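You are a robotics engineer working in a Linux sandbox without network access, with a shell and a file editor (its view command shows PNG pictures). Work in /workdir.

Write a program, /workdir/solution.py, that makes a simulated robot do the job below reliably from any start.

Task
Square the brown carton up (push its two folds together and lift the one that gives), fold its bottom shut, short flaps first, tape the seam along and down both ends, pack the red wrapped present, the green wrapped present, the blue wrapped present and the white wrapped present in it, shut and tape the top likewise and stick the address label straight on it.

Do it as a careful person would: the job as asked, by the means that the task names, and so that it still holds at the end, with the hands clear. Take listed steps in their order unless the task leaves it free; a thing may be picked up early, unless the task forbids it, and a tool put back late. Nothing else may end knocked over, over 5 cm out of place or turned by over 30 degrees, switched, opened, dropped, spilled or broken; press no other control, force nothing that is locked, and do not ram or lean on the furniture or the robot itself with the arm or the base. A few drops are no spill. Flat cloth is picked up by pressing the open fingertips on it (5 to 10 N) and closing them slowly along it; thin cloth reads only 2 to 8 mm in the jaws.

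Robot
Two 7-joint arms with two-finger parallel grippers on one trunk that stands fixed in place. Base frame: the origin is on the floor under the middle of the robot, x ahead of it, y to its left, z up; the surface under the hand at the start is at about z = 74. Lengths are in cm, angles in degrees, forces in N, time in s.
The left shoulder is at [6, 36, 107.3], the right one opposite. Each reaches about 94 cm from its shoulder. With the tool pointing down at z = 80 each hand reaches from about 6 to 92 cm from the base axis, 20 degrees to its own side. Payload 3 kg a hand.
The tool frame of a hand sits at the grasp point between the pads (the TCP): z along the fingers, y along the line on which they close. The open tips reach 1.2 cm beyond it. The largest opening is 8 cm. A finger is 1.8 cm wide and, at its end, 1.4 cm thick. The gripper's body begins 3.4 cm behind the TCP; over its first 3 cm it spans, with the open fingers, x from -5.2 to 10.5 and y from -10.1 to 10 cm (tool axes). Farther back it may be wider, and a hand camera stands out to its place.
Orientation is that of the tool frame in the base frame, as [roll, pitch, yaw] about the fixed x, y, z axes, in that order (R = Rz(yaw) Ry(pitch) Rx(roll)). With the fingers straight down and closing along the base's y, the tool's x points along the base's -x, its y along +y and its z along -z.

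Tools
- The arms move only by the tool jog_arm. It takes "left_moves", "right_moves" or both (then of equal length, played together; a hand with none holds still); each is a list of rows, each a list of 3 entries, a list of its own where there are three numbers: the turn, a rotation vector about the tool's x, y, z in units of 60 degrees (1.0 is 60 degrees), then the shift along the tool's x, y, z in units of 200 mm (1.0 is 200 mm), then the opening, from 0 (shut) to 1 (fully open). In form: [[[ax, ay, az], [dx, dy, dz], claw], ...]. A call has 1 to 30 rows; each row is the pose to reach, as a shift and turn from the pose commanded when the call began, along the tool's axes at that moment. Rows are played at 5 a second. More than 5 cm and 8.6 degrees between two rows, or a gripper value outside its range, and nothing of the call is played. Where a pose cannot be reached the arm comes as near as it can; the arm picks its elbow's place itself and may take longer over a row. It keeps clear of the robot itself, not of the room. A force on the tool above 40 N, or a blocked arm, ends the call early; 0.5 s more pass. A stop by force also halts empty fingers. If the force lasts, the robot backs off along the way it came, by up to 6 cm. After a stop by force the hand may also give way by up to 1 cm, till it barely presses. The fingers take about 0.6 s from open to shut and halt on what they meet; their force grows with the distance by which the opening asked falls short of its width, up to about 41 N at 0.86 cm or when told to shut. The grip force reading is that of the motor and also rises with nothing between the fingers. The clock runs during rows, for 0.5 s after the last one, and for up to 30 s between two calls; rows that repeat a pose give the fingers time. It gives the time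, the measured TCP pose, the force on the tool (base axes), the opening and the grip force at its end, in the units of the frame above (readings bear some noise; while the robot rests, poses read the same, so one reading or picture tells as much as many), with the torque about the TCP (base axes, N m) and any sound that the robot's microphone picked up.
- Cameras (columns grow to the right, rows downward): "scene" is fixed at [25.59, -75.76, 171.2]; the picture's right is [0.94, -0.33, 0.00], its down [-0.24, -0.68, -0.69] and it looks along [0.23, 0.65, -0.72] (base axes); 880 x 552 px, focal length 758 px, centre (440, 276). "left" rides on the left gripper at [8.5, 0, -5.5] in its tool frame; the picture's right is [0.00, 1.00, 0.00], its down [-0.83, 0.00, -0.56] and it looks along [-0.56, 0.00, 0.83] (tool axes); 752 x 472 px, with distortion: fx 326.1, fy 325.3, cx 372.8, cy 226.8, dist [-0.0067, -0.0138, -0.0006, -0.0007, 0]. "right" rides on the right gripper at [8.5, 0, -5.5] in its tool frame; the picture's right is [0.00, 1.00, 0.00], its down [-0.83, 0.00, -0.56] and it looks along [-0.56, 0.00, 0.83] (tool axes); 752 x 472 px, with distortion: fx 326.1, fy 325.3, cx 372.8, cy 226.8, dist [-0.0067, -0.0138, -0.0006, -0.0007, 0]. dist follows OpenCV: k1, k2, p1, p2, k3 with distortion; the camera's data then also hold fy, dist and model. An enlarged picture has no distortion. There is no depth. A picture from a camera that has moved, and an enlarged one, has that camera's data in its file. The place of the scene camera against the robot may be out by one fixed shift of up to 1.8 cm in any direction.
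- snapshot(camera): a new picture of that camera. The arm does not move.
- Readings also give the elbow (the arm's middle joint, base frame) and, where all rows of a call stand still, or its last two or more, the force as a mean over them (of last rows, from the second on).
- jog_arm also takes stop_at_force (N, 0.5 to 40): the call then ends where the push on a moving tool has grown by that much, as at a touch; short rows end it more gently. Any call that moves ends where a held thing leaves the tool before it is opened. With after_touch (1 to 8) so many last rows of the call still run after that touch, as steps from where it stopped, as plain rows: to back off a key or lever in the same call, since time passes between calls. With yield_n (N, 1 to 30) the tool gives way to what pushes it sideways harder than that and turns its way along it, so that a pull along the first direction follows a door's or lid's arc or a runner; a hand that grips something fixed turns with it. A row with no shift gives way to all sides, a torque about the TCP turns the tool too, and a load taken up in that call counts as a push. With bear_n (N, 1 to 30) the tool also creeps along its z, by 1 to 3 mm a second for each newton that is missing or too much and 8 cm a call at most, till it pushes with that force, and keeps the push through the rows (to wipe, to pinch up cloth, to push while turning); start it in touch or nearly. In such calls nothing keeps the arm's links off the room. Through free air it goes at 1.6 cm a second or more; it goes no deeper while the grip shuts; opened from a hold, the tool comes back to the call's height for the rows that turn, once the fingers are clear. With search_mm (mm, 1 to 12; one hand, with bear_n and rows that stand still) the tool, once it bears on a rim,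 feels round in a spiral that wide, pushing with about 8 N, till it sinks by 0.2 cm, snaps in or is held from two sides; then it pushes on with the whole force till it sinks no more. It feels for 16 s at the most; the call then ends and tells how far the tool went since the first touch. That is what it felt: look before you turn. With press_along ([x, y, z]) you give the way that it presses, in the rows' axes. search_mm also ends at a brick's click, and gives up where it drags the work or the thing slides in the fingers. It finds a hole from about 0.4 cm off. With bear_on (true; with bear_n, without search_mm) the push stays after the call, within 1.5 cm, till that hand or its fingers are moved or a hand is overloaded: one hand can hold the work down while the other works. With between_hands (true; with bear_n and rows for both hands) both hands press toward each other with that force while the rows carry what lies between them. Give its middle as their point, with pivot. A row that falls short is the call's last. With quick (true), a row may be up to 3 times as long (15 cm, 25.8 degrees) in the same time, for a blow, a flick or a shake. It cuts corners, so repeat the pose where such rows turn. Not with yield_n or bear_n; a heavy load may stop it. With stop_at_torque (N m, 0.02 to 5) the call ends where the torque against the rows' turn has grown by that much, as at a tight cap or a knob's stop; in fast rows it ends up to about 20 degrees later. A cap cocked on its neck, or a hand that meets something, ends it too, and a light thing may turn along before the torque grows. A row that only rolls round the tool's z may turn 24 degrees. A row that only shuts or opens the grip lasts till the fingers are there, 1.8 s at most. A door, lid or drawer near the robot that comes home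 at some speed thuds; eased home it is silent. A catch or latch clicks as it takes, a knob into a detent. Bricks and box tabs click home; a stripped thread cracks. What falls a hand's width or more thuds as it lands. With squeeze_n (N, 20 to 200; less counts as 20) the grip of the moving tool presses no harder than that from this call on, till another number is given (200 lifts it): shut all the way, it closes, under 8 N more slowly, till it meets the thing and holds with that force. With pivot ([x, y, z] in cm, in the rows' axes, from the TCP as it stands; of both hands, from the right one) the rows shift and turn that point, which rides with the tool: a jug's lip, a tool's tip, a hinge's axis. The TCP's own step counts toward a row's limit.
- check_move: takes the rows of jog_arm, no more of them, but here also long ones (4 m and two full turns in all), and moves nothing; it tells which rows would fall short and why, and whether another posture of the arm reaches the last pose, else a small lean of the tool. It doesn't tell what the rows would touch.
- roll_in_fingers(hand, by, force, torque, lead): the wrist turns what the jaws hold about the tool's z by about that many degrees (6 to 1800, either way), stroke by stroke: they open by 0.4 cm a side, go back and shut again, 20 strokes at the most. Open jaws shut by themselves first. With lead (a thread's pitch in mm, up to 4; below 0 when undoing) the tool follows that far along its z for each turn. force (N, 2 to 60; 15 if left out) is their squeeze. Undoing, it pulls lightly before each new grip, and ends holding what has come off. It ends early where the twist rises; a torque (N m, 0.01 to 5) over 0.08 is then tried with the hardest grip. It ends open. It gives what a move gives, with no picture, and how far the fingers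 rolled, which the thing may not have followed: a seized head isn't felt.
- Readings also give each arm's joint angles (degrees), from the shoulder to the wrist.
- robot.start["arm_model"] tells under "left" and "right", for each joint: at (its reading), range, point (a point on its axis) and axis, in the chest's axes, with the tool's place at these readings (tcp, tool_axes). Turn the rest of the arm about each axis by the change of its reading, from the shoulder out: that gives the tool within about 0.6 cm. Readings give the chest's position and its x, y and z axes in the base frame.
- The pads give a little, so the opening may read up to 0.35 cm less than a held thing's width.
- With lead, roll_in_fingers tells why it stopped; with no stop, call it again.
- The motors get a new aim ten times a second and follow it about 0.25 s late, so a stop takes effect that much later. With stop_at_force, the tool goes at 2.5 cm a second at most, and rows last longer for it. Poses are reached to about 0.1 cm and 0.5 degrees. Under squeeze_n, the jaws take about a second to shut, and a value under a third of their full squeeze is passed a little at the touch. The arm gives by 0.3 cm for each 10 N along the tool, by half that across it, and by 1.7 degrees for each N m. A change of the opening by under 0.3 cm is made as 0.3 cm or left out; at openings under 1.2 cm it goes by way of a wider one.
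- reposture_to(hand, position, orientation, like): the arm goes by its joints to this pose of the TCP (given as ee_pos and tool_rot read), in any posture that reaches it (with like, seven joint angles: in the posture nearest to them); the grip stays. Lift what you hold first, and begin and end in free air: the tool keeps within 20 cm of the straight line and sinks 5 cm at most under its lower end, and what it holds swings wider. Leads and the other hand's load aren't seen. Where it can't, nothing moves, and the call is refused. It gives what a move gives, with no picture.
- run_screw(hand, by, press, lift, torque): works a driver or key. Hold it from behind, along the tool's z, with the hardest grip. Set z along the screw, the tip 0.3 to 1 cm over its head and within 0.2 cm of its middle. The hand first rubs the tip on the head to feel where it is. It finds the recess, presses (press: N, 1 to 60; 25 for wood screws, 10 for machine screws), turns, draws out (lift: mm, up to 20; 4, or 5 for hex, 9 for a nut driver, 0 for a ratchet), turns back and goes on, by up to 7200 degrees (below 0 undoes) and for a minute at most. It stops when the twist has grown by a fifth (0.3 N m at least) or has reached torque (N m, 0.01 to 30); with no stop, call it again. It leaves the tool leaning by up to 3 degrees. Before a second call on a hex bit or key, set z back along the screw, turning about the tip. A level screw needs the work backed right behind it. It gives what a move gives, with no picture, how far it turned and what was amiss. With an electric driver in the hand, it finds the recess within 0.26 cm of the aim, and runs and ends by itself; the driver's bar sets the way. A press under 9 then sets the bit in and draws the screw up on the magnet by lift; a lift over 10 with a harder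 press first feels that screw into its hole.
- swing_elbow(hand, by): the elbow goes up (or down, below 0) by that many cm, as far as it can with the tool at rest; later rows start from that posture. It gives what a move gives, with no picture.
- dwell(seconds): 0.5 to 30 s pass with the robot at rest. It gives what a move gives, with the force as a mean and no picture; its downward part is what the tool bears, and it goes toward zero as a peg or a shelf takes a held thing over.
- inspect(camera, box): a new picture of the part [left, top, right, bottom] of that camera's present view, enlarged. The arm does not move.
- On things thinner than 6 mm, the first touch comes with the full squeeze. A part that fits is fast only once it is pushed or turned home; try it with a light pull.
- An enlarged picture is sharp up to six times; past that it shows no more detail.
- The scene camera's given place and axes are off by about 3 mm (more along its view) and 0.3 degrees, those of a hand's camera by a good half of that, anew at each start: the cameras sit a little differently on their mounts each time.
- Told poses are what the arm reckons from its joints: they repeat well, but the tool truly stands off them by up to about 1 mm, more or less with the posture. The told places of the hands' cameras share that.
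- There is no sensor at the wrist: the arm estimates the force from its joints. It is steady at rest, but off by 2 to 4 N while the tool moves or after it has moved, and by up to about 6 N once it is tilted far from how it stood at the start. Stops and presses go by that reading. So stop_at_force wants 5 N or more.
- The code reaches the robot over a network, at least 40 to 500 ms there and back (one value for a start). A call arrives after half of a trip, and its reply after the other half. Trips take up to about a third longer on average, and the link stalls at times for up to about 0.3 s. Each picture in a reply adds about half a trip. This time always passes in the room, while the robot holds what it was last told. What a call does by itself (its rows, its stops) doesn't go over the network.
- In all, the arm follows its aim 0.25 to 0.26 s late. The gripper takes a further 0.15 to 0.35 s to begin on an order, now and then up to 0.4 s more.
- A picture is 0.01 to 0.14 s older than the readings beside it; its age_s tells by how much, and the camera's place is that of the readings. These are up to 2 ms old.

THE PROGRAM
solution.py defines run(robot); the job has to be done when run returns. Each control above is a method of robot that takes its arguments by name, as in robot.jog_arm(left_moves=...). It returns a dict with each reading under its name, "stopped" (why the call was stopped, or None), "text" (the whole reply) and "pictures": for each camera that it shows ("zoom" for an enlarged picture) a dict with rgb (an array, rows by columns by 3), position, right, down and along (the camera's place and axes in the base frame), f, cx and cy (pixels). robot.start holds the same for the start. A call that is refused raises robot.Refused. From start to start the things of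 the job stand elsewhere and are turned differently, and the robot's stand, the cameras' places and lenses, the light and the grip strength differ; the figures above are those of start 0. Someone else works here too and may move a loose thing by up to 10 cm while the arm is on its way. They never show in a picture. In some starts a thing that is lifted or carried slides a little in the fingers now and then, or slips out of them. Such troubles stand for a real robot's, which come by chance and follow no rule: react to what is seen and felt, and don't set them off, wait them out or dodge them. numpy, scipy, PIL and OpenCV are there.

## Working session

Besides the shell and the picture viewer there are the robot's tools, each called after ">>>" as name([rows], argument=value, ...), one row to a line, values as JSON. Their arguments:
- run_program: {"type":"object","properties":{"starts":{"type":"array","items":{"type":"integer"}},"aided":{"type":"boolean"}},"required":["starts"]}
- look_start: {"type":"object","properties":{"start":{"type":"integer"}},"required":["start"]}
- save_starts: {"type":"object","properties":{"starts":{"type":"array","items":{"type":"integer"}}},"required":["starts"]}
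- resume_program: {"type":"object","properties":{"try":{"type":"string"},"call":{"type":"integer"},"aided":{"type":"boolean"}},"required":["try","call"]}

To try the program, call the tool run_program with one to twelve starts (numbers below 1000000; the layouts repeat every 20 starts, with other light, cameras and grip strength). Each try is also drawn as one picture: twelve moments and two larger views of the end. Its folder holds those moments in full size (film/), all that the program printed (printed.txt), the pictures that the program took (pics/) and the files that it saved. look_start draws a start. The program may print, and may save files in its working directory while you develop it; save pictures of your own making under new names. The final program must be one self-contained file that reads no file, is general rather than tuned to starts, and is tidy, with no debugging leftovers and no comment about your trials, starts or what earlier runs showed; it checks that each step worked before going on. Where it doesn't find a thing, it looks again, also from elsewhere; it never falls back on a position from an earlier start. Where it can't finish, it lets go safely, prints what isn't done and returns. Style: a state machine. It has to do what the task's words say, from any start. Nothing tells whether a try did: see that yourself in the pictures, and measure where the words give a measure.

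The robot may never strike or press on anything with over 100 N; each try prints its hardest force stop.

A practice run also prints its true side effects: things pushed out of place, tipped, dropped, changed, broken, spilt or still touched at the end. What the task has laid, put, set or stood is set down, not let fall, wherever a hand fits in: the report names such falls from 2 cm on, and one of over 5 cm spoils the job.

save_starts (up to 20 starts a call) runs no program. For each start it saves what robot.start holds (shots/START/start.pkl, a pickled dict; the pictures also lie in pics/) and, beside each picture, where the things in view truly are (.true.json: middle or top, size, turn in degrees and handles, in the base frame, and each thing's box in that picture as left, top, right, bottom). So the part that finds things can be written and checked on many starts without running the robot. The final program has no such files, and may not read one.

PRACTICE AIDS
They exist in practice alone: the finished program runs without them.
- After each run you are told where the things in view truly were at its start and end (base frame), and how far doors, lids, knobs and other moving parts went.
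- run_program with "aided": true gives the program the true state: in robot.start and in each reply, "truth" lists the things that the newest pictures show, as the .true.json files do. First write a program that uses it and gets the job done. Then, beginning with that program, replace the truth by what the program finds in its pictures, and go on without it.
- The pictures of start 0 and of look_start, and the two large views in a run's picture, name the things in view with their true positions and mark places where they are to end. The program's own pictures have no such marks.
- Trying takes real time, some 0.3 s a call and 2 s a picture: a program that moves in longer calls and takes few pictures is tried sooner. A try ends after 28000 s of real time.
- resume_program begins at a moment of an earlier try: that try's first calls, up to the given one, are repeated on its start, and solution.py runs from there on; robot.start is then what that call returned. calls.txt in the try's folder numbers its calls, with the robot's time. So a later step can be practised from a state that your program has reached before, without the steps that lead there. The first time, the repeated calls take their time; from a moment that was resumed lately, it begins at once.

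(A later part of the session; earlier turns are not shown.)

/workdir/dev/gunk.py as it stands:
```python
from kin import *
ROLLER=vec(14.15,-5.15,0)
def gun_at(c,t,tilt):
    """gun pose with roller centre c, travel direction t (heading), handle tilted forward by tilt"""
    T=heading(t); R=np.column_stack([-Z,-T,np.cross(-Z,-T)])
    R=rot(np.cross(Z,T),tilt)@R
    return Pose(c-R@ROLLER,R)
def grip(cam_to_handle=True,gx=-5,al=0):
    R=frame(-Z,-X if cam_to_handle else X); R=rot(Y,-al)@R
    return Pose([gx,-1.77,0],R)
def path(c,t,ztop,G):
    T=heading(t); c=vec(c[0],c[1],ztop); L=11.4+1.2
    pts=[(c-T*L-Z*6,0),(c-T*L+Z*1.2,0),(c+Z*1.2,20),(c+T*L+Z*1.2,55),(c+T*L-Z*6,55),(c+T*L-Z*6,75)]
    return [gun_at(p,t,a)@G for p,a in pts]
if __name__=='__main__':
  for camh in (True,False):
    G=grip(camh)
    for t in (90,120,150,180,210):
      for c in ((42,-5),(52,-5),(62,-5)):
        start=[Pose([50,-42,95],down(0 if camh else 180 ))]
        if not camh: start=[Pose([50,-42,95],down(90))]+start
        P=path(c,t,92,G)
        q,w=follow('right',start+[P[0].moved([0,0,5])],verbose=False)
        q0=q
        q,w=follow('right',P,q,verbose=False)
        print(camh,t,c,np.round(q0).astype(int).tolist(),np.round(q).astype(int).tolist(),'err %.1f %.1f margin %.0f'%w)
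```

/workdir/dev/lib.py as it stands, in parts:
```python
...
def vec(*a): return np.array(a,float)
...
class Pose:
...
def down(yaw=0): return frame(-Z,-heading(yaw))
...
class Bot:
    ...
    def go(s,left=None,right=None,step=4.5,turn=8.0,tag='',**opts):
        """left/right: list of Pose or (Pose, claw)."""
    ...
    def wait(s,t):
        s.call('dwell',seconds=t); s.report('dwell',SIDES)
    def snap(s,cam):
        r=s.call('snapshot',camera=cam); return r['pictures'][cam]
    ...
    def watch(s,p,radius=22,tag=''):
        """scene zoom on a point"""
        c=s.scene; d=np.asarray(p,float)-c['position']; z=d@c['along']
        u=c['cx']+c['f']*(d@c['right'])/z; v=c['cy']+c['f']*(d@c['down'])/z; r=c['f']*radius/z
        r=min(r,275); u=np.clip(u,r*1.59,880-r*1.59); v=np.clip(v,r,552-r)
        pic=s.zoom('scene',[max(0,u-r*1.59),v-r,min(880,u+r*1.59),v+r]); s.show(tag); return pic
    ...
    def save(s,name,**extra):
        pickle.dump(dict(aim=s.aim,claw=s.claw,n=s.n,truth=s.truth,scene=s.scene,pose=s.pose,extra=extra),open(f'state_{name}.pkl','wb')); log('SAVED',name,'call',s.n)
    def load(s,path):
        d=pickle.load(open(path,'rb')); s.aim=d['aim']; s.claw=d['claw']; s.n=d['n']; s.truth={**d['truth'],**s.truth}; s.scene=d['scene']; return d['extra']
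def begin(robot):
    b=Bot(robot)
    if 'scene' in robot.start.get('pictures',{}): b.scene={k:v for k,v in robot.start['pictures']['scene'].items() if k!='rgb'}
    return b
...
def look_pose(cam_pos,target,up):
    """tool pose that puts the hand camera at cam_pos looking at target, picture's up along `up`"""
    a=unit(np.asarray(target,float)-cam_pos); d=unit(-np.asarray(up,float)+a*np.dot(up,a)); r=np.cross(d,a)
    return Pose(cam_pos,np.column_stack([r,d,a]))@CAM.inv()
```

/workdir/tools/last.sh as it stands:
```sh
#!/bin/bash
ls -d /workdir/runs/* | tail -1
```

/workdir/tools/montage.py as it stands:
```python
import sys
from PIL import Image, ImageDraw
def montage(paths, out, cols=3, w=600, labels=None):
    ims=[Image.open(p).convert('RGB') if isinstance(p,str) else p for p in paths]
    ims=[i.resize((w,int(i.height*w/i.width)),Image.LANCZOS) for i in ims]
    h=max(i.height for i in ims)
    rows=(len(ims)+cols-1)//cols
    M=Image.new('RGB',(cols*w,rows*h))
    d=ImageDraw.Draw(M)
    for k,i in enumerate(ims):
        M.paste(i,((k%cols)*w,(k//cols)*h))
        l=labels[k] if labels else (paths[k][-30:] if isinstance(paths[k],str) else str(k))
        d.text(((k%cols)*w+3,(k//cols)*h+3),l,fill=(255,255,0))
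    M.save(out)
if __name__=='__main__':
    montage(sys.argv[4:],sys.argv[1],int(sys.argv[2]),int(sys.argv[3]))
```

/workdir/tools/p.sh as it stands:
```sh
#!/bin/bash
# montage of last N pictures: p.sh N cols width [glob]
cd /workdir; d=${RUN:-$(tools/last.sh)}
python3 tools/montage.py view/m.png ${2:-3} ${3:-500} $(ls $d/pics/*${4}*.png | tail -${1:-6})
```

View /workdir/view/m.png

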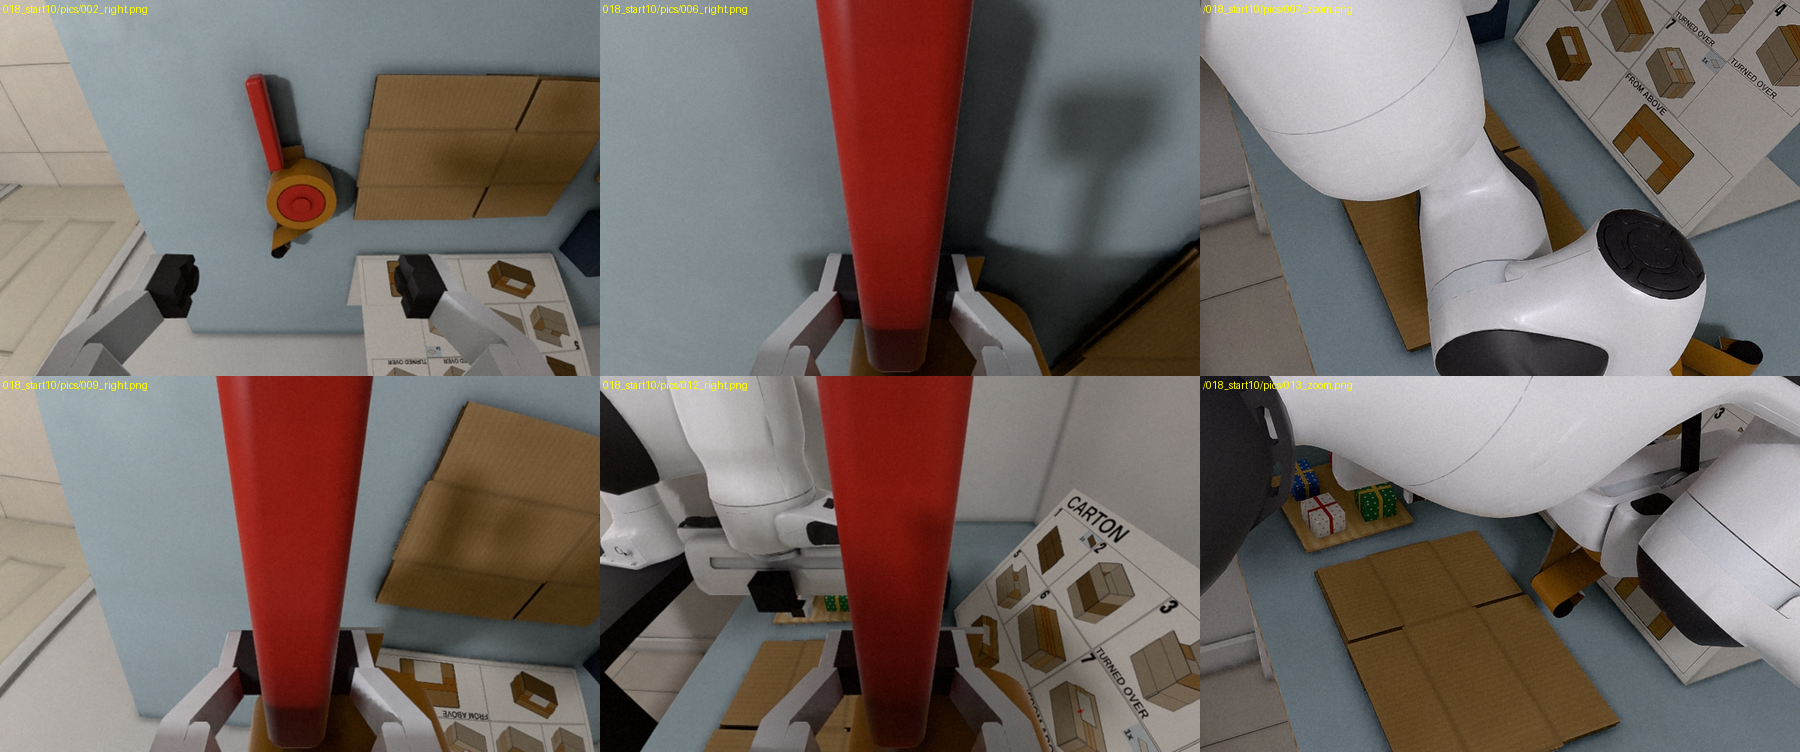

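```bash
cd /workdir && cat > solution.py <<'E'
import sys; sys.path.insert(0,'/workdir/dev')
from lib import *
from gunk import gun_at, grip
def run(robot):
    b=begin(robot); e=b.load('/workdir/runs/018_start10/state_a.pkl'); G=e['G']
    def gun(x,z,tilt): return gun_at(vec(x,-20,z),180,tilt)@G
    b.go(left=Pose([61,-2,76.0],down(-90)),step=0.4)
    b.go(right=gun(70,77.5,0)); b.wait(0.5)
    for z in (76.8,76.6,76.4,76.2,76.0):
        b.go(right=gun(70,z,0),step=0.3)
    b.watch([68,-20,78],9,'touch')
    for x in (68,65,62,59):
        b.go(right=gun(x,76.1,0),step=0.5)
    b.watch([64,-20,78],11,'laid'); b.save('b')
    for a in (15,30,45,55,65):
        b.go(right=gun(59,76.3,a),step=1.5); b.watch([60,-20,78],11,f'tilt {a}')
    b.go(right=gun(57,82,60),step=1); b.watch([62,-20,78],12,'up')
E
```

```text
(no output)
```

>>> resume_program(try="018_start10", call=13, aided=true)

```text
start 10: the program ran to its end; ended at 44 s after 26 calls; force stops 0; side effects: parcel left is still touched; parcel gun is still touched; picture: runs/019_start10/film.png
truly, at the start (base frame, cm): brown carton middle [61.5, -6.0, 74.2], turned -90.0 degrees; wrapped present middle [60.8, 24.4, 76.5], turned -83.0 degrees; brown carton inside top [57.0, -6.0, 81.8], turned -90.0 degrees; wrapped present middle [61.4, 14.4, 76.7], turned -90.0 degrees; wrapped present middle [52.4, 23.8, 76.2], turned -88.0 degrees; wrapped present middle [53.0, 13.8, 76.4], turned -81.0 degrees; address label middle [75.4, 19.5, 81.5], turned -90.0 degrees; brown carton back bottom flap middle [52.6, -21.0, 75.1], turned to 0.0 degrees (shut 90.0, open 0.0); brown carton front bottom flap middle [52.6, -6.0, 74.2], turned to 0.0 degrees (shut 90.0, open 0.0); brown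 carton right bottom flap middle [53.0, -24.5, 74.4], turned to -0.0 degrees (shut 90.0, open 0.0); brown carton left bottom flap middle [53.0, -2.5, 74.8], turned to 0.0 degrees (shut 90.0, open 0.0); brown carton back wall middle [61.5, -21.0, 75.1], turned to 178.0 degrees (shut 90.0, open 0.0); present board middle [56.9, 19.1, 74.4], turned -86.0 degrees; brown carton right wall middle [61.5, -24.5, 74.4], turned to 2.0 degrees (shut 90.0, open 0.0); brown carton left wall middle [61.5, -2.5, 74.8], turned to 2.0 degrees (shut 90.0, open 0.0); brown carton back top flap middle [70.4, -21.0, 75.1], turned to 0.0 degrees (shut 90.0, open 0.0)
truly, at the end (base frame, cm): brown carton middle [61.5, -6.0, 74.2], turned -90.0 degrees; wrapped present middle [60.8, 24.4, 76.5], turned -83.0 degrees; brown carton inside top [57.0, -6.0, 81.8], turned -90.0 degrees; wrapped present middle [61.4, 14.4, 76.7], turned -90.0 degrees; wrapped present middle [52.4, 23.8, 76.2], turned -88.0 degrees; wrapped present middle [53.0, 13.8, 76.4], turned -81.0 degrees; address label middle [75.4, 19.5, 81.5], turned -90.0 degrees; brown carton left wall middle [61.5, -2.5, 74.8], turned to 2.0 degrees (shut 90.0, open 0.0); red tape gun middle [47.2, -20.0, 93.5], turned 0.0 degrees; brown carton left bottom flap middle [53.0, -2.5, 74.8], turned to 0.0 degrees (shut 90.0, open 0.0); brown carton left top flap middle [70.0, -2.5, 74.8], turned to 0.0 degrees (shut 90.0, open 0.0); brown carton front bottom flap middle [52.6, -6.0, 74.2], turned to 0.0 degrees (shut 90.0, open 0.0); brown carton front top flap middle [70.4, -6.0, 74.2], turned to 0.0 degrees (shut 90.0, open 0.0); brown carton back wall middle [61.5, -21.0, 75.1], turned to 178.0 degrees (shut 90.0, open 0.0); brown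 carton back bottom flap middle [52.6, -21.0, 75.1], turned to 0.0 degrees (shut 90.0, open 0.0); brown carton back top flap middle [70.4, -21.0, 75.1], turned to 0.5 degrees (shut 90.0, open 0.0)
truly, parts that move: brown carton back bottom flap turns from 90 (shut) to 0 (open) degrees: 0 at the start, 0 to 0 on the way, 0 at the end; brown carton front bottom flap turns from 90 (shut) to 0 (open) degrees: 0 at the start, 0 to 0 on the way, 0 at the end; brown carton right bottom flap turns from 90 (shut) to 0 (open) degrees: -0 at the start, -0 to -0 on the way, -0 at the end; brown carton left bottom flap turns from 90 (shut) to 0 (open) degrees: 0 at the start, 0 to 0 on the way, 0 at the end; brown carton back wall turns from 90 (shut) to 0 (open) degrees: 178 at the start, 178 to 178 on the way, 178 at the end; brown carton right wall turns from 90 (shut) to 0 (open) degrees: 2 at the start, 2 to 2 on the way, 2 at the end; brown carton left wall turns from 90 (shut) to 0 (open) degrees: 2 at the start, 2 to 2 on the way, 2 at the end; brown carton back top flap turns from 90 (shut) to 0 (open) degrees: 0 at the start, 0 to 0.6 on the way, 0.5 at the end
```

```bash
cd /workdir && cat runs/019_start10/log.txt | sed -E "s/ z\[[^]]*\] x\[[^]]*\]\)//" | cut -c1-230; tools/p.sh 8 3 600
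```

```text
#14 t=19.5  
    l P([61.06, -2.0, 76.21] err [0.06, 0.0, 0.21] 0.3 F[-2.8, 0.1, 7.6] M[0.18, -0.12, 0.08] o0.0 g26.1 q[21, 48, 15, 96, -18, 38, -44]
#15 t=20.5  
    r P([73.38, -20.04, 96.65] err [-0.0, -0.04, 0.0] 0.2 F[1.8, 0.6, -7.3] M[-0.05, 0.04, 0.12] o2.18 g33.6 q[-4, 45, 0, 90, 87, 93, 45]
#16 t=21.7 dwell 
    l P([61.07, -2.01, 76.21] err [0.07, -0.01, 0.21] 0.3 F[-2.6, -0.1, 7.7] M[0.18, -0.13, 0.05] o0.0 g26.7 q[21, 48, 15, 96, -18, 38, -44]
    r P([73.36, -20.0, 96.66] err [-0.02, 0.0, 0.01] 0.2 F[2.3, 0.3, -7.6] M[-0.08, -0.08, 0.26] o2.18 g34.0 q[-4, 45, 0, 90, 87, 93, 45]
#17 t=22.9  
    r P([73.34, -20.05, 95.91] err [-0.04, -0.05, -0.04] 0.1 F[1.2, -0.6, -6.6] M[-0.08, -0.1, 0.22] o2.18 g34.5 q[-4, 46, 0, 89, 87, 93, 45]
#18 t=23.7  
    r P([73.35, -20.04, 95.74] err [-0.03, -0.04, -0.01] 0.2 F[3.3, -0.8, -5.5] M[-0.18, -0.14, 0.32] o2.18 g34.1 q[-4, 46, 0, 89, 87, 93, 45]
#19 t=24.6  
    r P([73.37, -20.02, 95.6] err [-0.01, -0.02, 0.05] 0.1 F[2.5, -0.9, -6.2] M[-0.03, -0.08, 0.28] o2.18 g33.2 q[-4, 46, 0, 89, 87, 93, 45]
#20 t=25.4  
    r P([73.4, -20.02, 95.58] err [0.02, -0.02, 0.23] 0.1 F[2.9, -1.1, 0.0] M[-0.1, 0.03, 0.27] o2.18 g34.2 q[-4, 46, 0, 89, 87, 93, 45]
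#21 t=26.3  
    r P([73.44, -19.99, 95.58] err [0.06, 0.01, 0.43] 0.3 F[2.7, -1.4, 4.0] M[-0.22, 0.18, 0.15] o2.18 g34.0 q[-4, 46, 0, 89, 87, 93, 45]
  [22] truth touch: red tape gun [75.2, -20.0, 90.6] y-173.0 t90 | back T 0.6 | back wall 178.0 | left wall 2.0 | brown carton [61.5, -6.0, 74.2] y-90.0 t0
#23 t=28.1  
    r P([71.46, -19.96, 95.6] err [0.08, 0.04, 0.35] 0.1 F[4.9, 0.0, 1.7] M[0.12, 0.08, 0.26] o2.18 g34.4 q[-5, 43, 0, 94, 87, 93, 43]
#24 t=30.0  
    r P([68.44, -19.95, 95.62] err [0.06, 0.05, 0.37] 0.1 F[3.4, -1.0, 2.2] M[0.1, 0.1, 0.33] o2.18 g34.4 q[-5, 39, 0, 102, 86, 93, 40]
#25 t=31.8  
    r P([65.43, -19.94, 95.61] err [0.05, 0.06, 0.36] 0.1 F[4.7, 0.5, 1.9] M[0.11, 0.05, 0.37] o2.18 g34.1 q[-5, 35, 0, 108, 86, 93, 37]
#26 t=33.7  
    r P([62.48, -19.98, 95.6] err [0.1, 0.02, 0.35] 0.1 F[3.3, 0.2, 4.0] M[-0.08, 0.03, 0.24] o2.18 g34.0 q[-6, 31, 0, 115, 86, 93, 34]
  [27] truth laid: red tape gun [64.2, -20.0, 90.6] y176.0 t90 | back wall 178.0 | left wall 2.0 | brown carton [61.5, -6.0, 74.2] y-90.0 t0
SAVED b call 27
#28 t=35.3  
    r P([57.37, -20.0, 95.81] err [0.06, 0.0, 0.14] 0.3 F[4.5, 0.2, -0.3] M[0.31, -0.26, 0.49] o2.18 g34.1 q[-6, 25, 0, 125, 85, 93, 15]
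  [29] truth tilt 15: red tape gun [60.3, -20.0, 91.4] y0.0 t90 | back wall 178.0 | left wall 2.0 | brown carton [61.5, -6.0, 74.2] y-90.0 t0
#30 t=37.0  
    r P([52.38, -20.0, 94.65] err [0.03, 0.0, 0.08] 0.4 F[2.9, -0.5, -1.5] M[0.06, -0.26, 0.38] o2.18 g34.2 q[-7, 21, 0, 134, 84, 93, -5]
  [31] truth tilt 30: red tape gun [56.4, -20.0, 91.2] y0.0 t90 | back wall 178.0 | left wall 2.0 | brown carton [61.5, -6.0, 74.2] y-90.0 t0
#32 t=38.6  
    r P([47.85, -19.99, 92.29] err [0.0, 0.01, 0.06] 0.2 F[2.5, -0.1, -2.2] M[-0.18, -0.18, 0.29] o2.18 g34.0 q[-7, 20, 0, 140, 83, 92, -26]
  [33] truth tilt 45: red tape gun [52.6, -20.0, 90.0] y0.0 t90 | back wall 178.0 | left wall 2.0 | brown carton [61.5, -6.0, 74.2] y-90.0 t0
#34 t=40.1  
    r P([45.23, -19.98, 90.13] err [-0.02, 0.02, 0.08] 0.1 F[3.7, -0.4, -3.0] M[-0.06, -0.41, 0.43] o2.18 g34.5 q[-6, 22, -2, 143, 83, 92, -40]
  [35] truth tilt 55: red tape gun [50.3, -20.0, 88.7] y0.0 t90 | back wall 178.0 | left wall 2.0 | brown carton [61.5, -6.0, 74.2] y-90.0 t0
#36 t=41.7  
    r P([42.99, -20.0, 87.45] err [-0.08, 0.0, -0.01] 0.3 F[1.6, -0.1, -3.8] M[-0.07, -0.24, 0.15] o2.18 g33.9 q[-6, 25, -1, 145, 83, 92, -55]
  [37] truth tilt 65: red tape gun [48.3, -20.0, 86.9] y0.0 t90 | back wall 178.0 | left wall 2.0 | brown carton [61.5, -6.0, 74.2] y-90.0 t0
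#38 t=44.1  
    r P([42.05, -20.02, 94.46] err [-0.06, -0.02, -0.04] 0.3 F[2.4, -1.0, -8.4] M[0.21, 0.07, 0.25] o2.18 g34.5 q[-6, 10, -2, 151, 83, 92, -42]
  [39] truth up: red tape gun [47.2, -20.0, 93.5] y0.0 t90 | back wall 178.0 | left wall 2.0 | brown carton [61.5, -6.0, 74.2] y-90.0 t0
```

View /workdir/view/m.png

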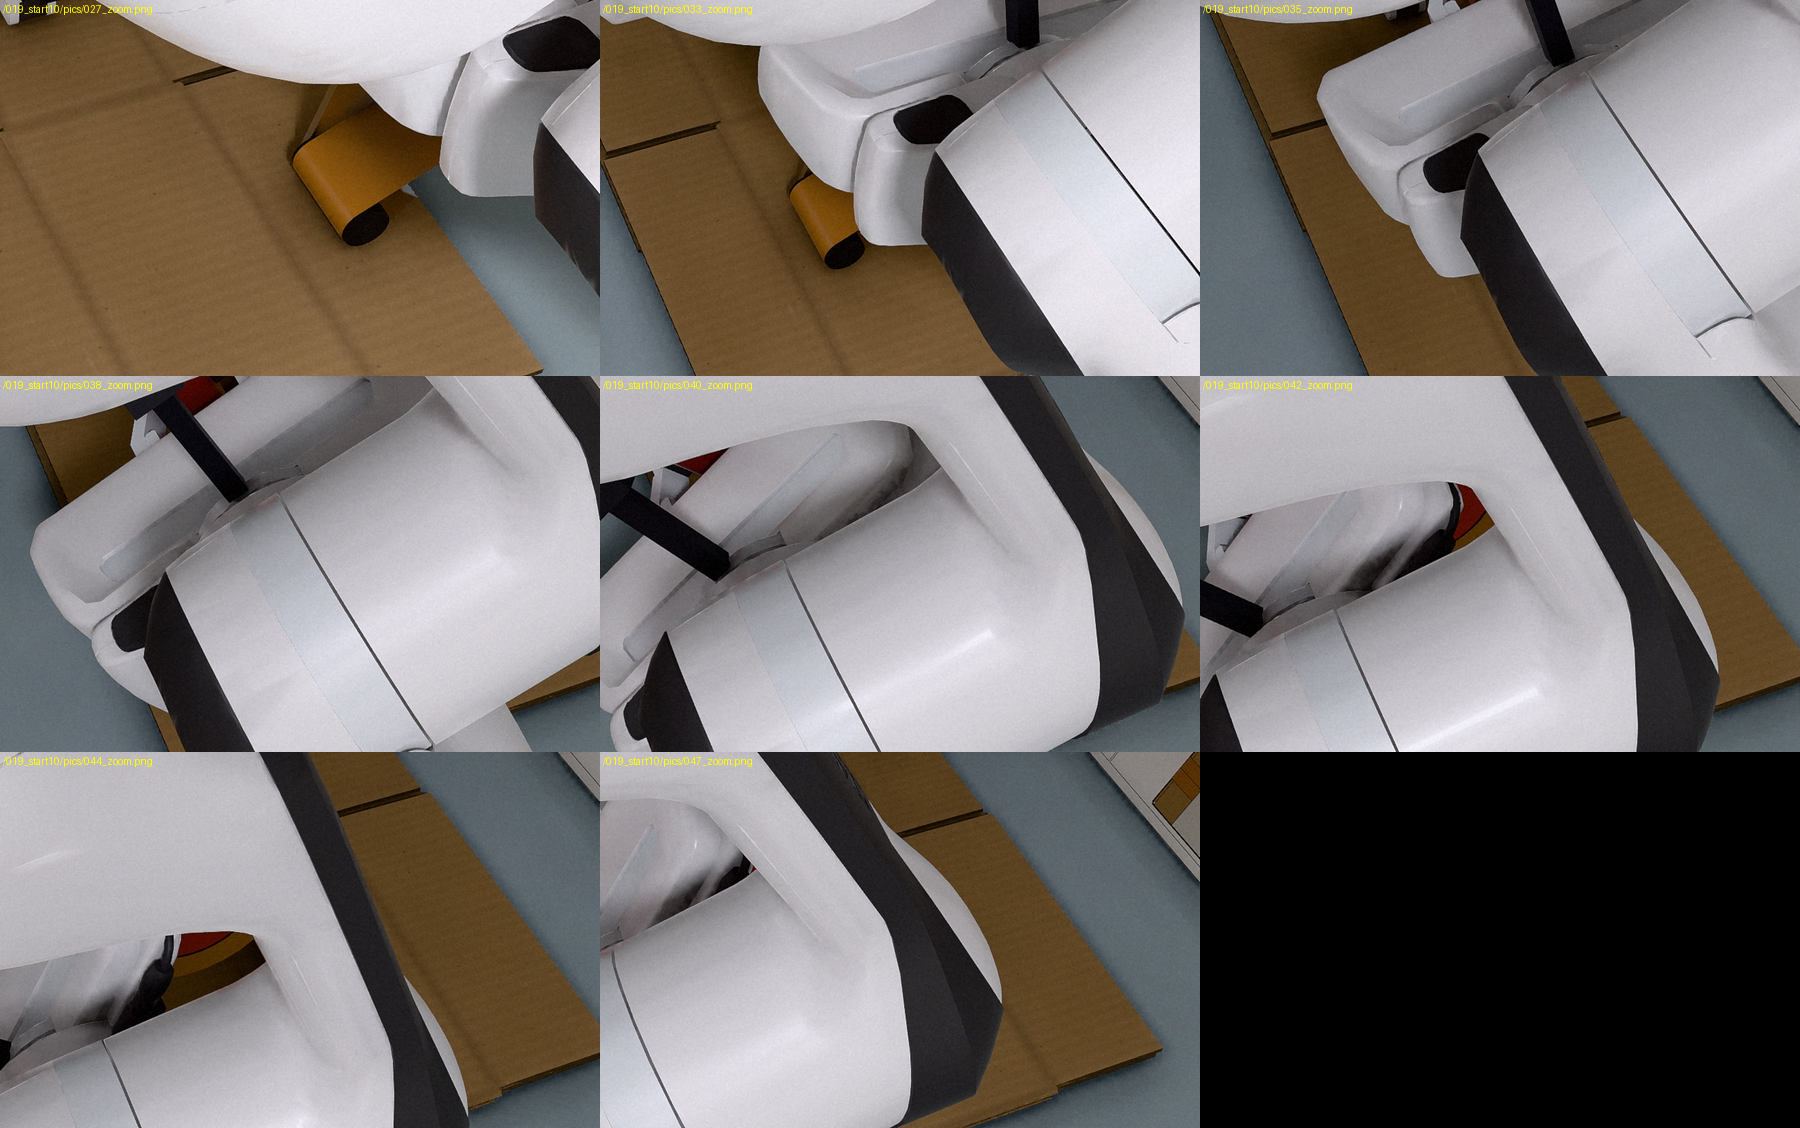

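```bash
cd /workdir && cat > solution.py <<'E'
import sys; sys.path.insert(0,'/workdir/dev')
from lib import *
from gunk import gun_at, grip
def run(robot):
    b=begin(robot); e=b.load('/workdir/runs/018_start10/state_a.pkl'); G=e['G']
    def gun(x,z,tilt,y=-2.5): return gun_at(vec(x,y,z),180,tilt)@G
    b.go(left=Pose([61,10,100],down(-90))); b.go(left=look_pose(vec(72,16,88),vec(60,-3,77),Z))
    b.go(right=gun(64,78.5,0)); b.go(right=gun(64,76.0,0),step=0.3); b.wait(2); b.snap('left')
    b.go(right=gun(60,76.0,0),step=0.3); b.snap('left'); b.watch([62,-3,78],11,'laid')
    b.go(right=gun(60,75.4,0),step=0.3); b.go(right=gun(56,75.4,0),step=0.3); b.snap('left')
    b.go(right=gun(52,75.4,0),step=0.3); b.go(right=gun(51,80,0),step=0.5); b.snap('left'); b.watch([58,-3,78],11,'laid')
E
```

```text
(no output)
```

>>> resume_program(try="018_start10", call=13, aided=true)

```text
start 10: the program crashed; ended at 23 s after 2 calls; force stops 0; side effects: parcel gun is still touched; picture: runs/020_start10/film.png
truly, at the start (base frame, cm): brown carton middle [61.5, -6.0, 74.2], turned -90.0 degrees; wrapped present middle [60.8, 24.4, 76.5], turned -83.0 degrees; brown carton inside top [57.0, -6.0, 81.8], turned -90.0 degrees; wrapped present middle [61.4, 14.4, 76.7], turned -90.0 degrees; wrapped present middle [52.4, 23.8, 76.2], turned -88.0 degrees; wrapped present middle [53.0, 13.8, 76.4], turned -81.0 degrees; address label middle [75.4, 19.5, 81.5], turned -90.0 degrees; brown carton back bottom flap middle [52.6, -21.0, 75.1], turned to 0.0 degrees (shut 90.0, open 0.0); brown carton front bottom flap middle [52.6, -6.0, 74.2], turned to 0.0 degrees (shut 90.0, open 0.0); brown carton right bottom flap middle [53.0, -24.5, 74.4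], turned to -0.0 degrees (shut 90.0, open 0.0); brown carton left bottom flap middle [53.0, -2.5, 74.8], turned to 0.0 degrees (shut 90.0, open 0.0); brown carton back wall middle [61.5, -21.0, 75.1], turned to 178.0 degrees (shut 90.0, open 0.0); present board middle [56.9, 19.1, 74.4], turned -86.0 degrees; brown carton right wall middle [61.5, -24.5, 74.4], turned to 2.0 degrees (shut 90.0, open 0.0); brown carton left wall middle [61.5, -2.5, 74.8], turned to 2.0 degrees (shut 90.0, open 0.0); brown carton back top flap middle [70.4, -21.0, 75.1], turned to 0.0 degrees (shut 90.0, open 0.0)
truly, at the end (base frame, cm): brown carton middle [61.5, -6.0, 74.2], turned -90.0 degrees; wrapped present middle [60.8, 24.4, 76.5], turned -83.0 degrees; brown carton inside top [57.0, -6.0, 81.8], turned -90.0 degrees; wrapped present middle [61.4, 14.4, 76.7], turned -90.0 degrees; wrapped present middle [52.4, 23.8, 76.2], turned -88.0 degrees; wrapped present middle [53.0, 13.8, 76.4], turned -81.0 degrees; red tape gun middle [75.1, -20.0, 100.1], turned 54.0 degrees; present board middle [56.9, 19.1, 74.4], turned -86.0 degrees; brown carton left wall middle [61.5, -2.5, 74.8], turned to 2.0 degrees (shut 90.0, open 0.0); brown carton left top flap middle [70.0, -2.5, 74.8], turned to 0.0 degrees (shut 90.0, open 0.0); label feeder middle [78.0, 19.5, 77.7], turned -90.0 degrees; brown carton left bottom flap middle [53.0, -2.5, 74.8], turned to 0.0 degrees (shut 90.0, open 0.0); brown carton front top flap middle [70.4, -6.0, 74.2], turned to 0.0 degrees (shut 90.0, open 0.0); brown carton front bottom flap middle [52.6, -6.0, 74.2], turned to 0.0 degrees (shut 90.0, open 0.0); brown carton back top flap middle [70.4, -21.0, 75.1], turned to 0.0 degrees (shut 90.0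, open 0.0); brown carton right top flap middle [70.0, -24.5, 74.4], turned to -0.0 degrees (shut 90.0, open 0.0)
truly, parts that move: brown carton back bottom flap turns from 90 (shut) to 0 (open) degrees: 0 at the start, 0 to 0 on the way, 0 at the end; brown carton front bottom flap turns from 90 (shut) to 0 (open) degrees: 0 at the start, 0 to 0 on the way, 0 at the end; brown carton right bottom flap turns from 90 (shut) to 0 (open) degrees: -0 at the start, -0 to -0 on the way, -0 at the end; brown carton left bottom flap turns from 90 (shut) to 0 (open) degrees: 0 at the start, 0 to 0 on the way, 0 at the end; brown carton back wall turns from 90 (shut) to 0 (open) degrees: 178 at the start, 178 to 178 on the way, 178 at the end; brown carton right wall turns from 90 (shut) to 0 (open) degrees: 2 at the start, 2 to 2 on the way, 2 at the end; brown carton left wall turns from 90 (shut) to 0 (open) degrees: 2 at the start, 2 to 2 on the way, 2 at the end; brown carton back top flap turns from 90 (shut) to 0 (open) degrees: 0 at the start, 0 to 0 on the way, 0 at the end
Traceback (most recent call last):
  File "solution.py", line 7, in run
    b.go(left=Pose([61,10,100],down(-90))); b.go(left=look_pose(vec(72,16,88),vec(60,-3,77),Z))
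                                            ~~~~^^^^^^^^^^^^^^^^^^^^^^^^^^^^^^^^^^^^^^^^^^^^^^^
  File "/workdir/dev/lib.py", line 93, in go
    if short and s.strict: raise Short(tag)
                           ^^^^^^^^^^^^^^^^
lib.Short
```

```bash
cd /workdir && cat runs/020_start10/log.txt | sed -E "s/ z\[[^]]*\] x\[[^]]*\]\)//" | cut -c1-200; tools/p.sh 6 3 600
```

```text
#14 t=20.5  
    l P([60.96, 10.0, 99.97] err [-0.04, 0.0, -0.03] 0.2 F[0.3, 1.4, 1.0] M[-0.11, -0.02, 0.08] o0.0 g25.9 q[5, 15, 21, 111, -7, 55, -60]
#15 t=23.1  {'left hand out of reach, approached as far as the arm can': 'row 10 (row 10: the arm is stretched; short by 1.3 cm and 9.0 degrees)'}
    l P([64.15, 10.17, 91.34] err [-4.3, -0.21, 10.97] 88.7 F[0.0, -0.2, 1.3] M[0.24, -0.03, 0.21] o0.0 g26.2 q[10, 73, 21, 29, 7, 125, -15]ls: cannot access '/workdir/runs/020_start10/pics/**.png': No such file or directory
Traceback (most recent call last):
  File "/workdir/tools/montage.py", line 16, in <module>
    montage(sys.argv[4:],sys.argv[1],int(sys.argv[2]),int(sys.argv[3]))
    ~~~~~~~^^^^^^^^^^^^^^^^^^^^^^^^^^^^^^^^^^^^^^^^^^^^^^^^^^^^^^^^^^^^
  File "/workdir/tools/montage.py", line 6, in montage
    h=max(i.height for i in ims)
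ValueError: max() iterable argument is empty
```

View /workdir/view/m.png

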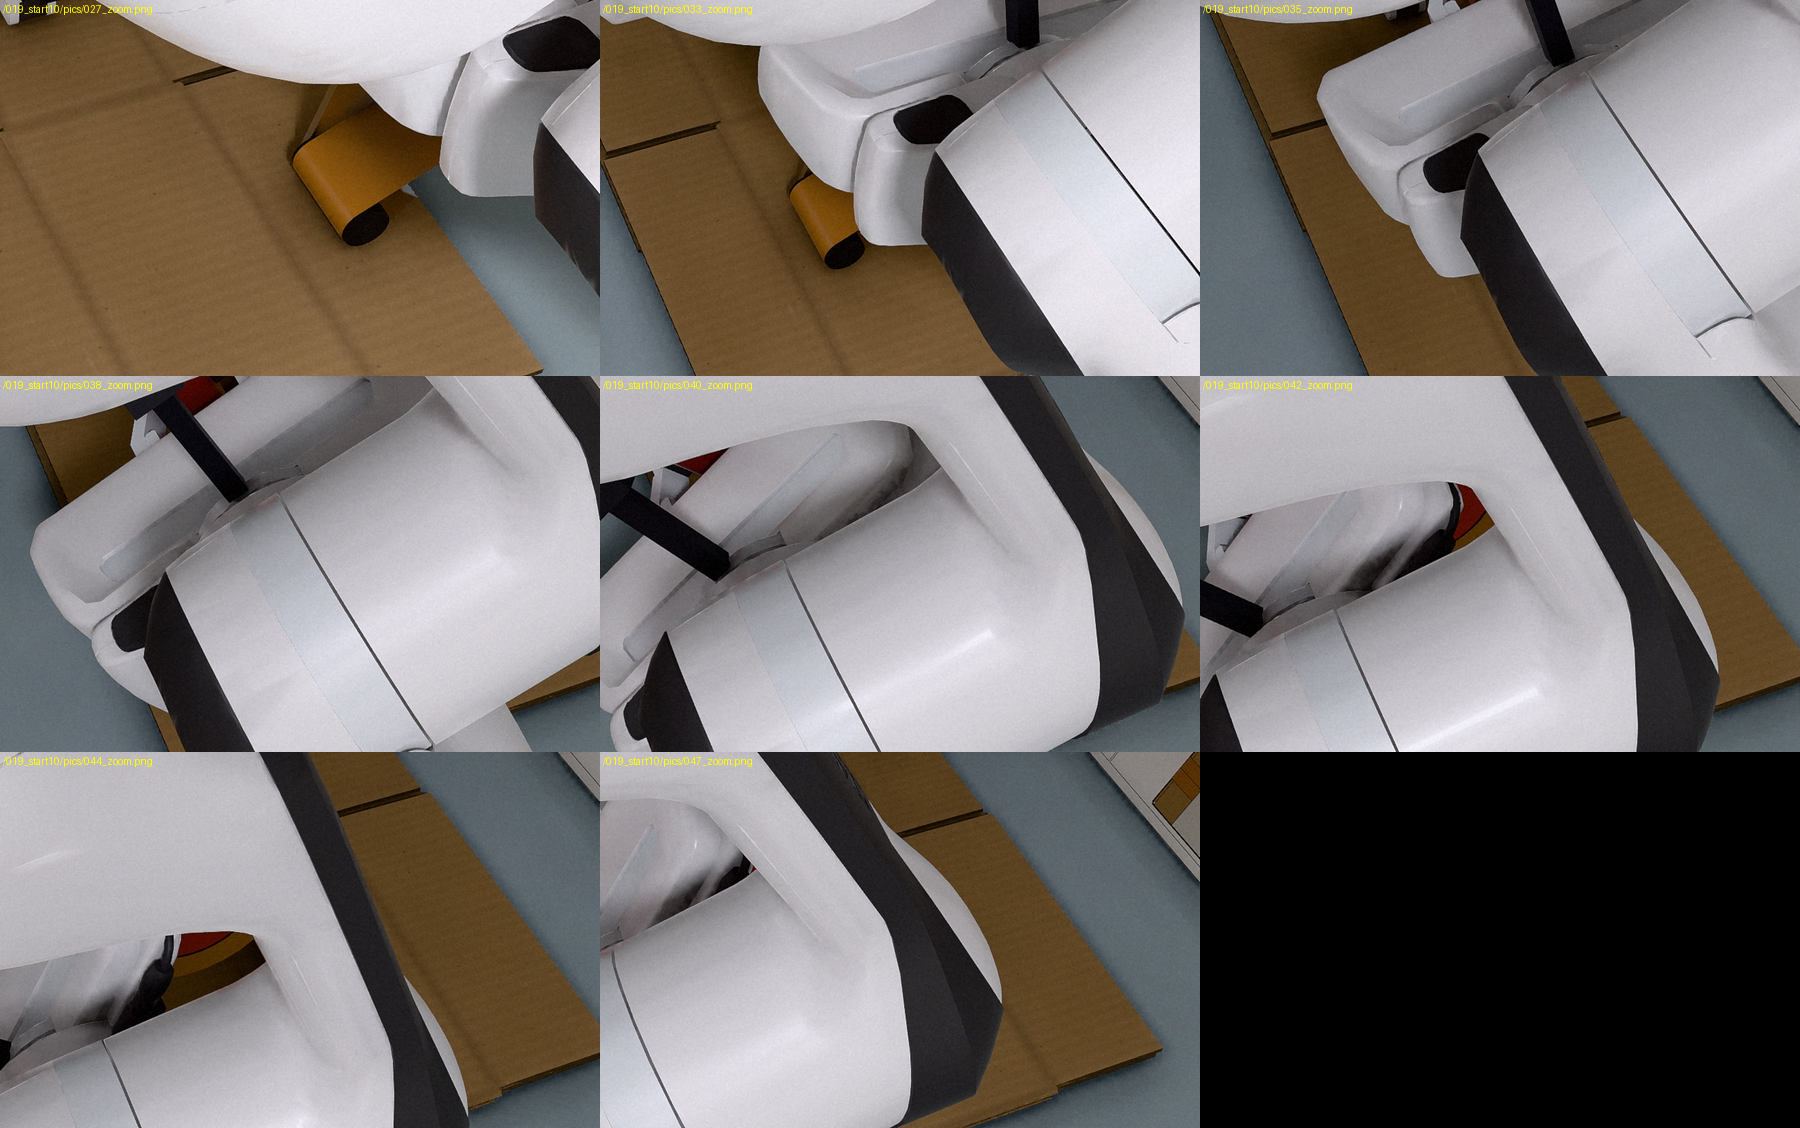

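```bash
cd /workdir && sed -i 's/look_pose(vec(72,16,88),vec(60,-3,77),Z)/look_pose(vec(66,18,94),vec(62,-3,77),-Z)/' solution.py
```

```text
(no output)
```

>>> resume_program(try="018_start10", call=13, aided=true)

```text
start 10: the program ran to its end; ended at 45 s after 16 calls; force stops 0; side effects: parcel gun is still touched; picture: runs/021_start10/film.png
truly, at the start (base frame, cm): brown carton middle [61.5, -6.0, 74.2], turned -90.0 degrees; wrapped present middle [60.8, 24.4, 76.5], turned -83.0 degrees; brown carton inside top [57.0, -6.0, 81.8], turned -90.0 degrees; wrapped present middle [61.4, 14.4, 76.7], turned -90.0 degrees; wrapped present middle [52.4, 23.8, 76.2], turned -88.0 degrees; wrapped present middle [53.0, 13.8, 76.4], turned -81.0 degrees; address label middle [75.4, 19.5, 81.5], turned -90.0 degrees; brown carton back bottom flap middle [52.6, -21.0, 75.1], turned to 0.0 degrees (shut 90.0, open 0.0); brown carton front bottom flap middle [52.6, -6.0, 74.2], turned to 0.0 degrees (shut 90.0, open 0.0); brown carton right bottom flap middle [53.0, -24.5, 74.4], turned to -0.0 degrees (shut 90.0, open 0.0); brown carton left bottom flap middle [53.0, -2.5, 74.8], turned to 0.0 degrees (shut 90.0, open 0.0); brown carton back wall middle [61.5, -21.0, 75.1], turned to 178.0 degrees (shut 90.0, open 0.0); present board middle [56.9, 19.1, 74.4], turned -86.0 degrees; brown carton right wall middle [61.5, -24.5, 74.4], turned to 2.0 degrees (shut 90.0, open 0.0); brown carton left wall middle [61.5, -2.5, 74.8], turned to 2.0 degrees (shut 90.0, open 0.0); brown carton back top flap middle [70.4, -21.0, 75.1], turned to 0.0 degrees (shut 90.0, open 0.0)
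truly, at the end (base frame, cm): brown carton middle [61.5, -6.0, 74.2], turned -90.0 degrees; wrapped present middle [60.8, 24.4, 76.5], turned -83.0 degrees; brown carton inside top [57.0, -6.0, 81.9], turned -90.0 degrees; wrapped present middle [61.4, 14.4, 76.7], turned -90.0 degrees; wrapped present middle [52.4, 23.8, 76.2], turned -88.0 degrees; wrapped present middle [53.0, 13.8, 76.4], turned -81.0 degrees; address label middle [75.4, 19.5, 81.5], turned -90.0 degrees; red tape gun middle [56.1, -2.5, 94.1], turned -119.0 degrees; brown carton left wall middle [61.5, -2.5, 74.8], turned to 2.0 degrees (shut 90.0, open 0.0); brown carton left top flap middle [70.0, -2.5, 74.8], turned to 0.0 degrees (shut 90.0, open 0.0); present board middle [56.9, 19.1, 74.4], turned -86.0 degrees; label feeder middle [78.0, 19.5, 77.7], turned -90.0 degrees; brown carton left bottom flap middle [53.0, -2.5, 74.8], turned to 0.4 degrees (shut 90.0, open 0.0); brown carton front top flap middle [70.3, -6.0, 74.2], turned to 0.0 degrees (shut 90.0, open 0.0); brown carton front bottom flap middle [52.6, -6.0, 74.2], turned to -0.0 degrees (shut 90.0, open 0.0); brown carton back bottom flap middle [52.6, -21.0, 75.1], turned to 0.0 degrees (shut 90.0, open 0.0)
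truly, parts that move: brown carton back bottom flap turns from 90 (shut) to 0 (open) degrees: 0 at the start, 0 to 0 on the way, 0 at the end; brown carton front bottom flap turns from 90 (shut) to 0 (open) degrees: 0 at the start, 0 to 0 on the way, -0 at the end; brown carton right bottom flap turns from 90 (shut) to 0 (open) degrees: -0 at the start, -0 to -0 on the way, -0 at the end; brown carton left bottom flap turns from 90 (shut) to 0 (open) degrees: 0 at the start, 0 to 0.5 on the way, 0.4 at the end; brown carton back wall turns from 90 (shut) to 0 (open) degrees: 178 at the start, 178 to 178 on the way, 178 at the end; brown carton right wall turns from 90 (shut) to 0 (open) degrees: 2 at the start, 2 to 2 on the way, 2 at the end; brown carton left wall turns from 90 (shut) to 0 (open) degrees: 2 at the start, 2 to 2 on the way, 2 at the end; brown carton back top flap turns from 90 (shut) to 0 (open) degrees: 0 at the start, 0 to 0 on the way, 0 at the end
```

```bash
cd /workdir && cat runs/021_start10/log.txt | sed -E "s/ z\[[^]]*\] x\[[^]]*\]\)//" | cut -c1-200; tools/p.sh 6 3 520
```

```text
#14 t=20.5  
    l P([60.96, 10.0, 99.97] err [-0.04, 0.0, -0.03] 0.2 F[0.3, 1.4, 1.0] M[-0.11, -0.02, 0.08] o0.0 g25.9 q[5, 15, 21, 111, -7, 55, -60]
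#15 t=21.9  
    l P([64.19, 8.47, 91.22] err [0.01, 0.05, -0.05] 0.4 F[-0.9, -0.8, -0.5] M[0.23, -0.18, 0.08] o0.0 g26.2 q[-2, 29, 27, 109, 6, 42, -84]
#16 t=24.2  
    r P([67.38, -2.49, 97.64] err [-0.0, 0.01, -0.01] 0.2 F[3.5, -1.1, -6.5] M[-0.11, -0.12, 0.23] o2.18 g33.8 q[6, 37, 8, 102, 97, 78, 40]
#17 t=26.7  
    r P([67.45, -2.55, 95.4] err [0.07, -0.05, 0.25] 0.2 F[1.2, 0.4, 0.0] M[-0.28, -0.02, 0.13] o2.18 g34.1 q[6, 40, 8, 101, 96, 78, 39]
#18 t=29.3 dwell 
    l P([64.18, 8.44, 91.26] err [0.0, 0.02, -0.01] 0.4 F[0.1, -0.9, -0.7] M[0.14, -0.05, 0.05] o0.0 g26.5 q[-2, 29, 27, 109, 6, 42, -84]
    r P([67.44, -2.55, 95.4] err [0.06, -0.05, 0.25] 0.1 F[1.5, 0.4, 0.9] M[-0.27, -0.04, 0.12] o2.18 g34.5 q[6, 40, 8, 101, 96, 78, 39]
#20 t=33.0  
    r P([63.43, -2.5, 95.4] err [0.05, 0.0, 0.25] 0.2 F[5.2, -0.1, 1.0] M[0.12, -0.06, 0.45] o2.18 g34.0 q[6, 35, 9, 109, 98, 78, 35]
  [22] truth laid: red tape gun [65.2, -2.5, 90.4] y162.0 t90 | back wall 178.0 | left wall 2.0 | brown carton [61.5, -6.0, 74.2] y-90.0 t0
#23 t=34.4  
    r P([63.46, -2.45, 95.38] err [0.08, 0.05, 0.83] 0.3 F[5.1, -0.2, 13.0] M[-0.27, 0.21, 0.35] o2.18 g34.2 q[6, 35, 9, 109, 98, 78, 35]
#24 t=37.9  
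    r P([59.54, -2.37, 95.37] err [0.16, 0.13, 0.82] 0.2 F[5.5, 1.2, 13.8] M[-0.02, 0.18, 0.31] o2.18 g33.8 q[7, 30, 8, 117, 100, 79, 32]
#26 t=41.5  
    r P([55.58, -2.46, 95.35] err [0.2, 0.04, 0.8] 0.1 F[5.2, -0.6, 13.9] M[-0.06, 0.12, 0.32] o2.18 g34.2 q[7, 26, 9, 125, 102, 79, 28]
#27 t=44.1  
    r P([54.38, -2.54, 99.14] err [0.0, -0.04, -0.01] 0.2 F[2.1, -0.9, -8.6] M[0.18, -0.19, 0.19] o2.18 g34.1 q[6, 19, 10, 128, 102, 79, 31]
  [29] truth laid: red tape gun [56.1, -2.5, 94.1] y-120.0 t90 | back wall 178.0 | left wall 2.0 | brown carton [61.5, -6.0, 74.2] y-90.0 t0
```

View /workdir/view/m.png

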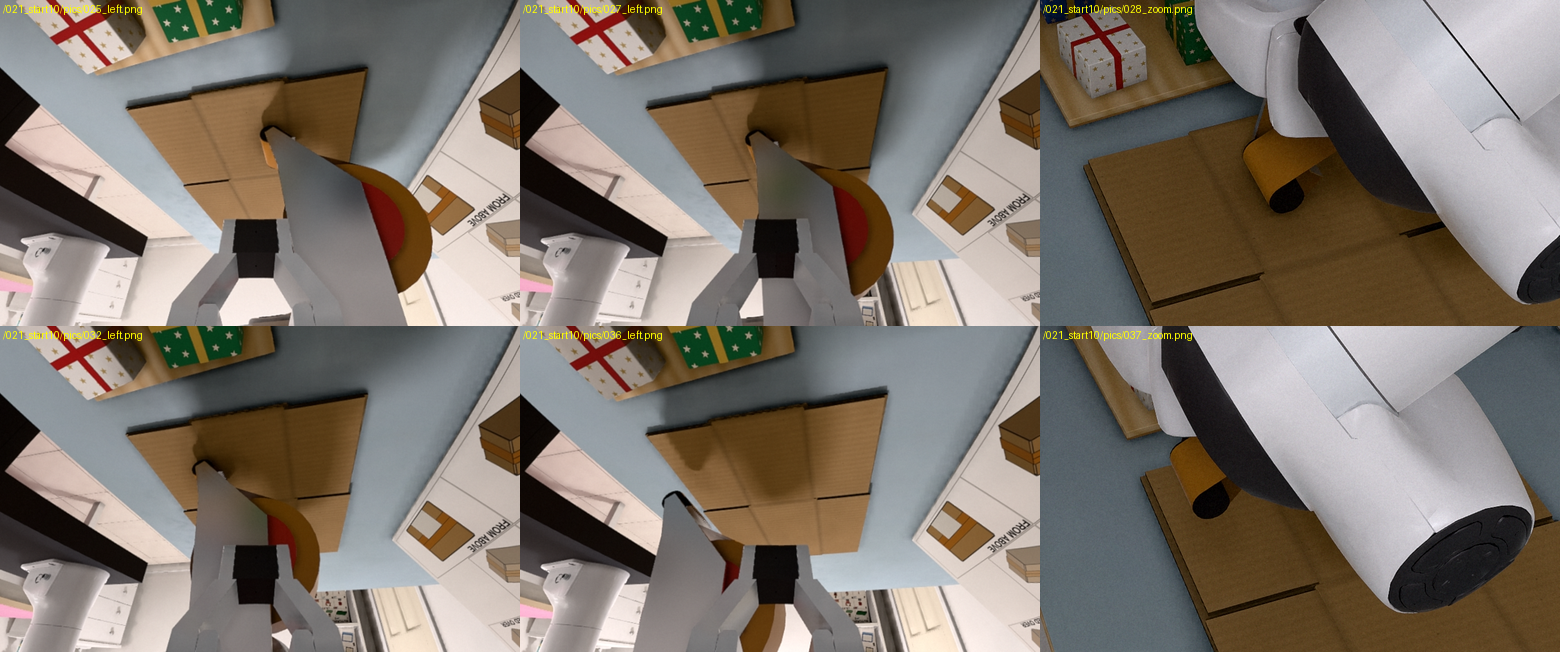

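```bash
cd /workdir && ls runs | tail -3
```

```text
019_start10
020_start10
021_start10
```

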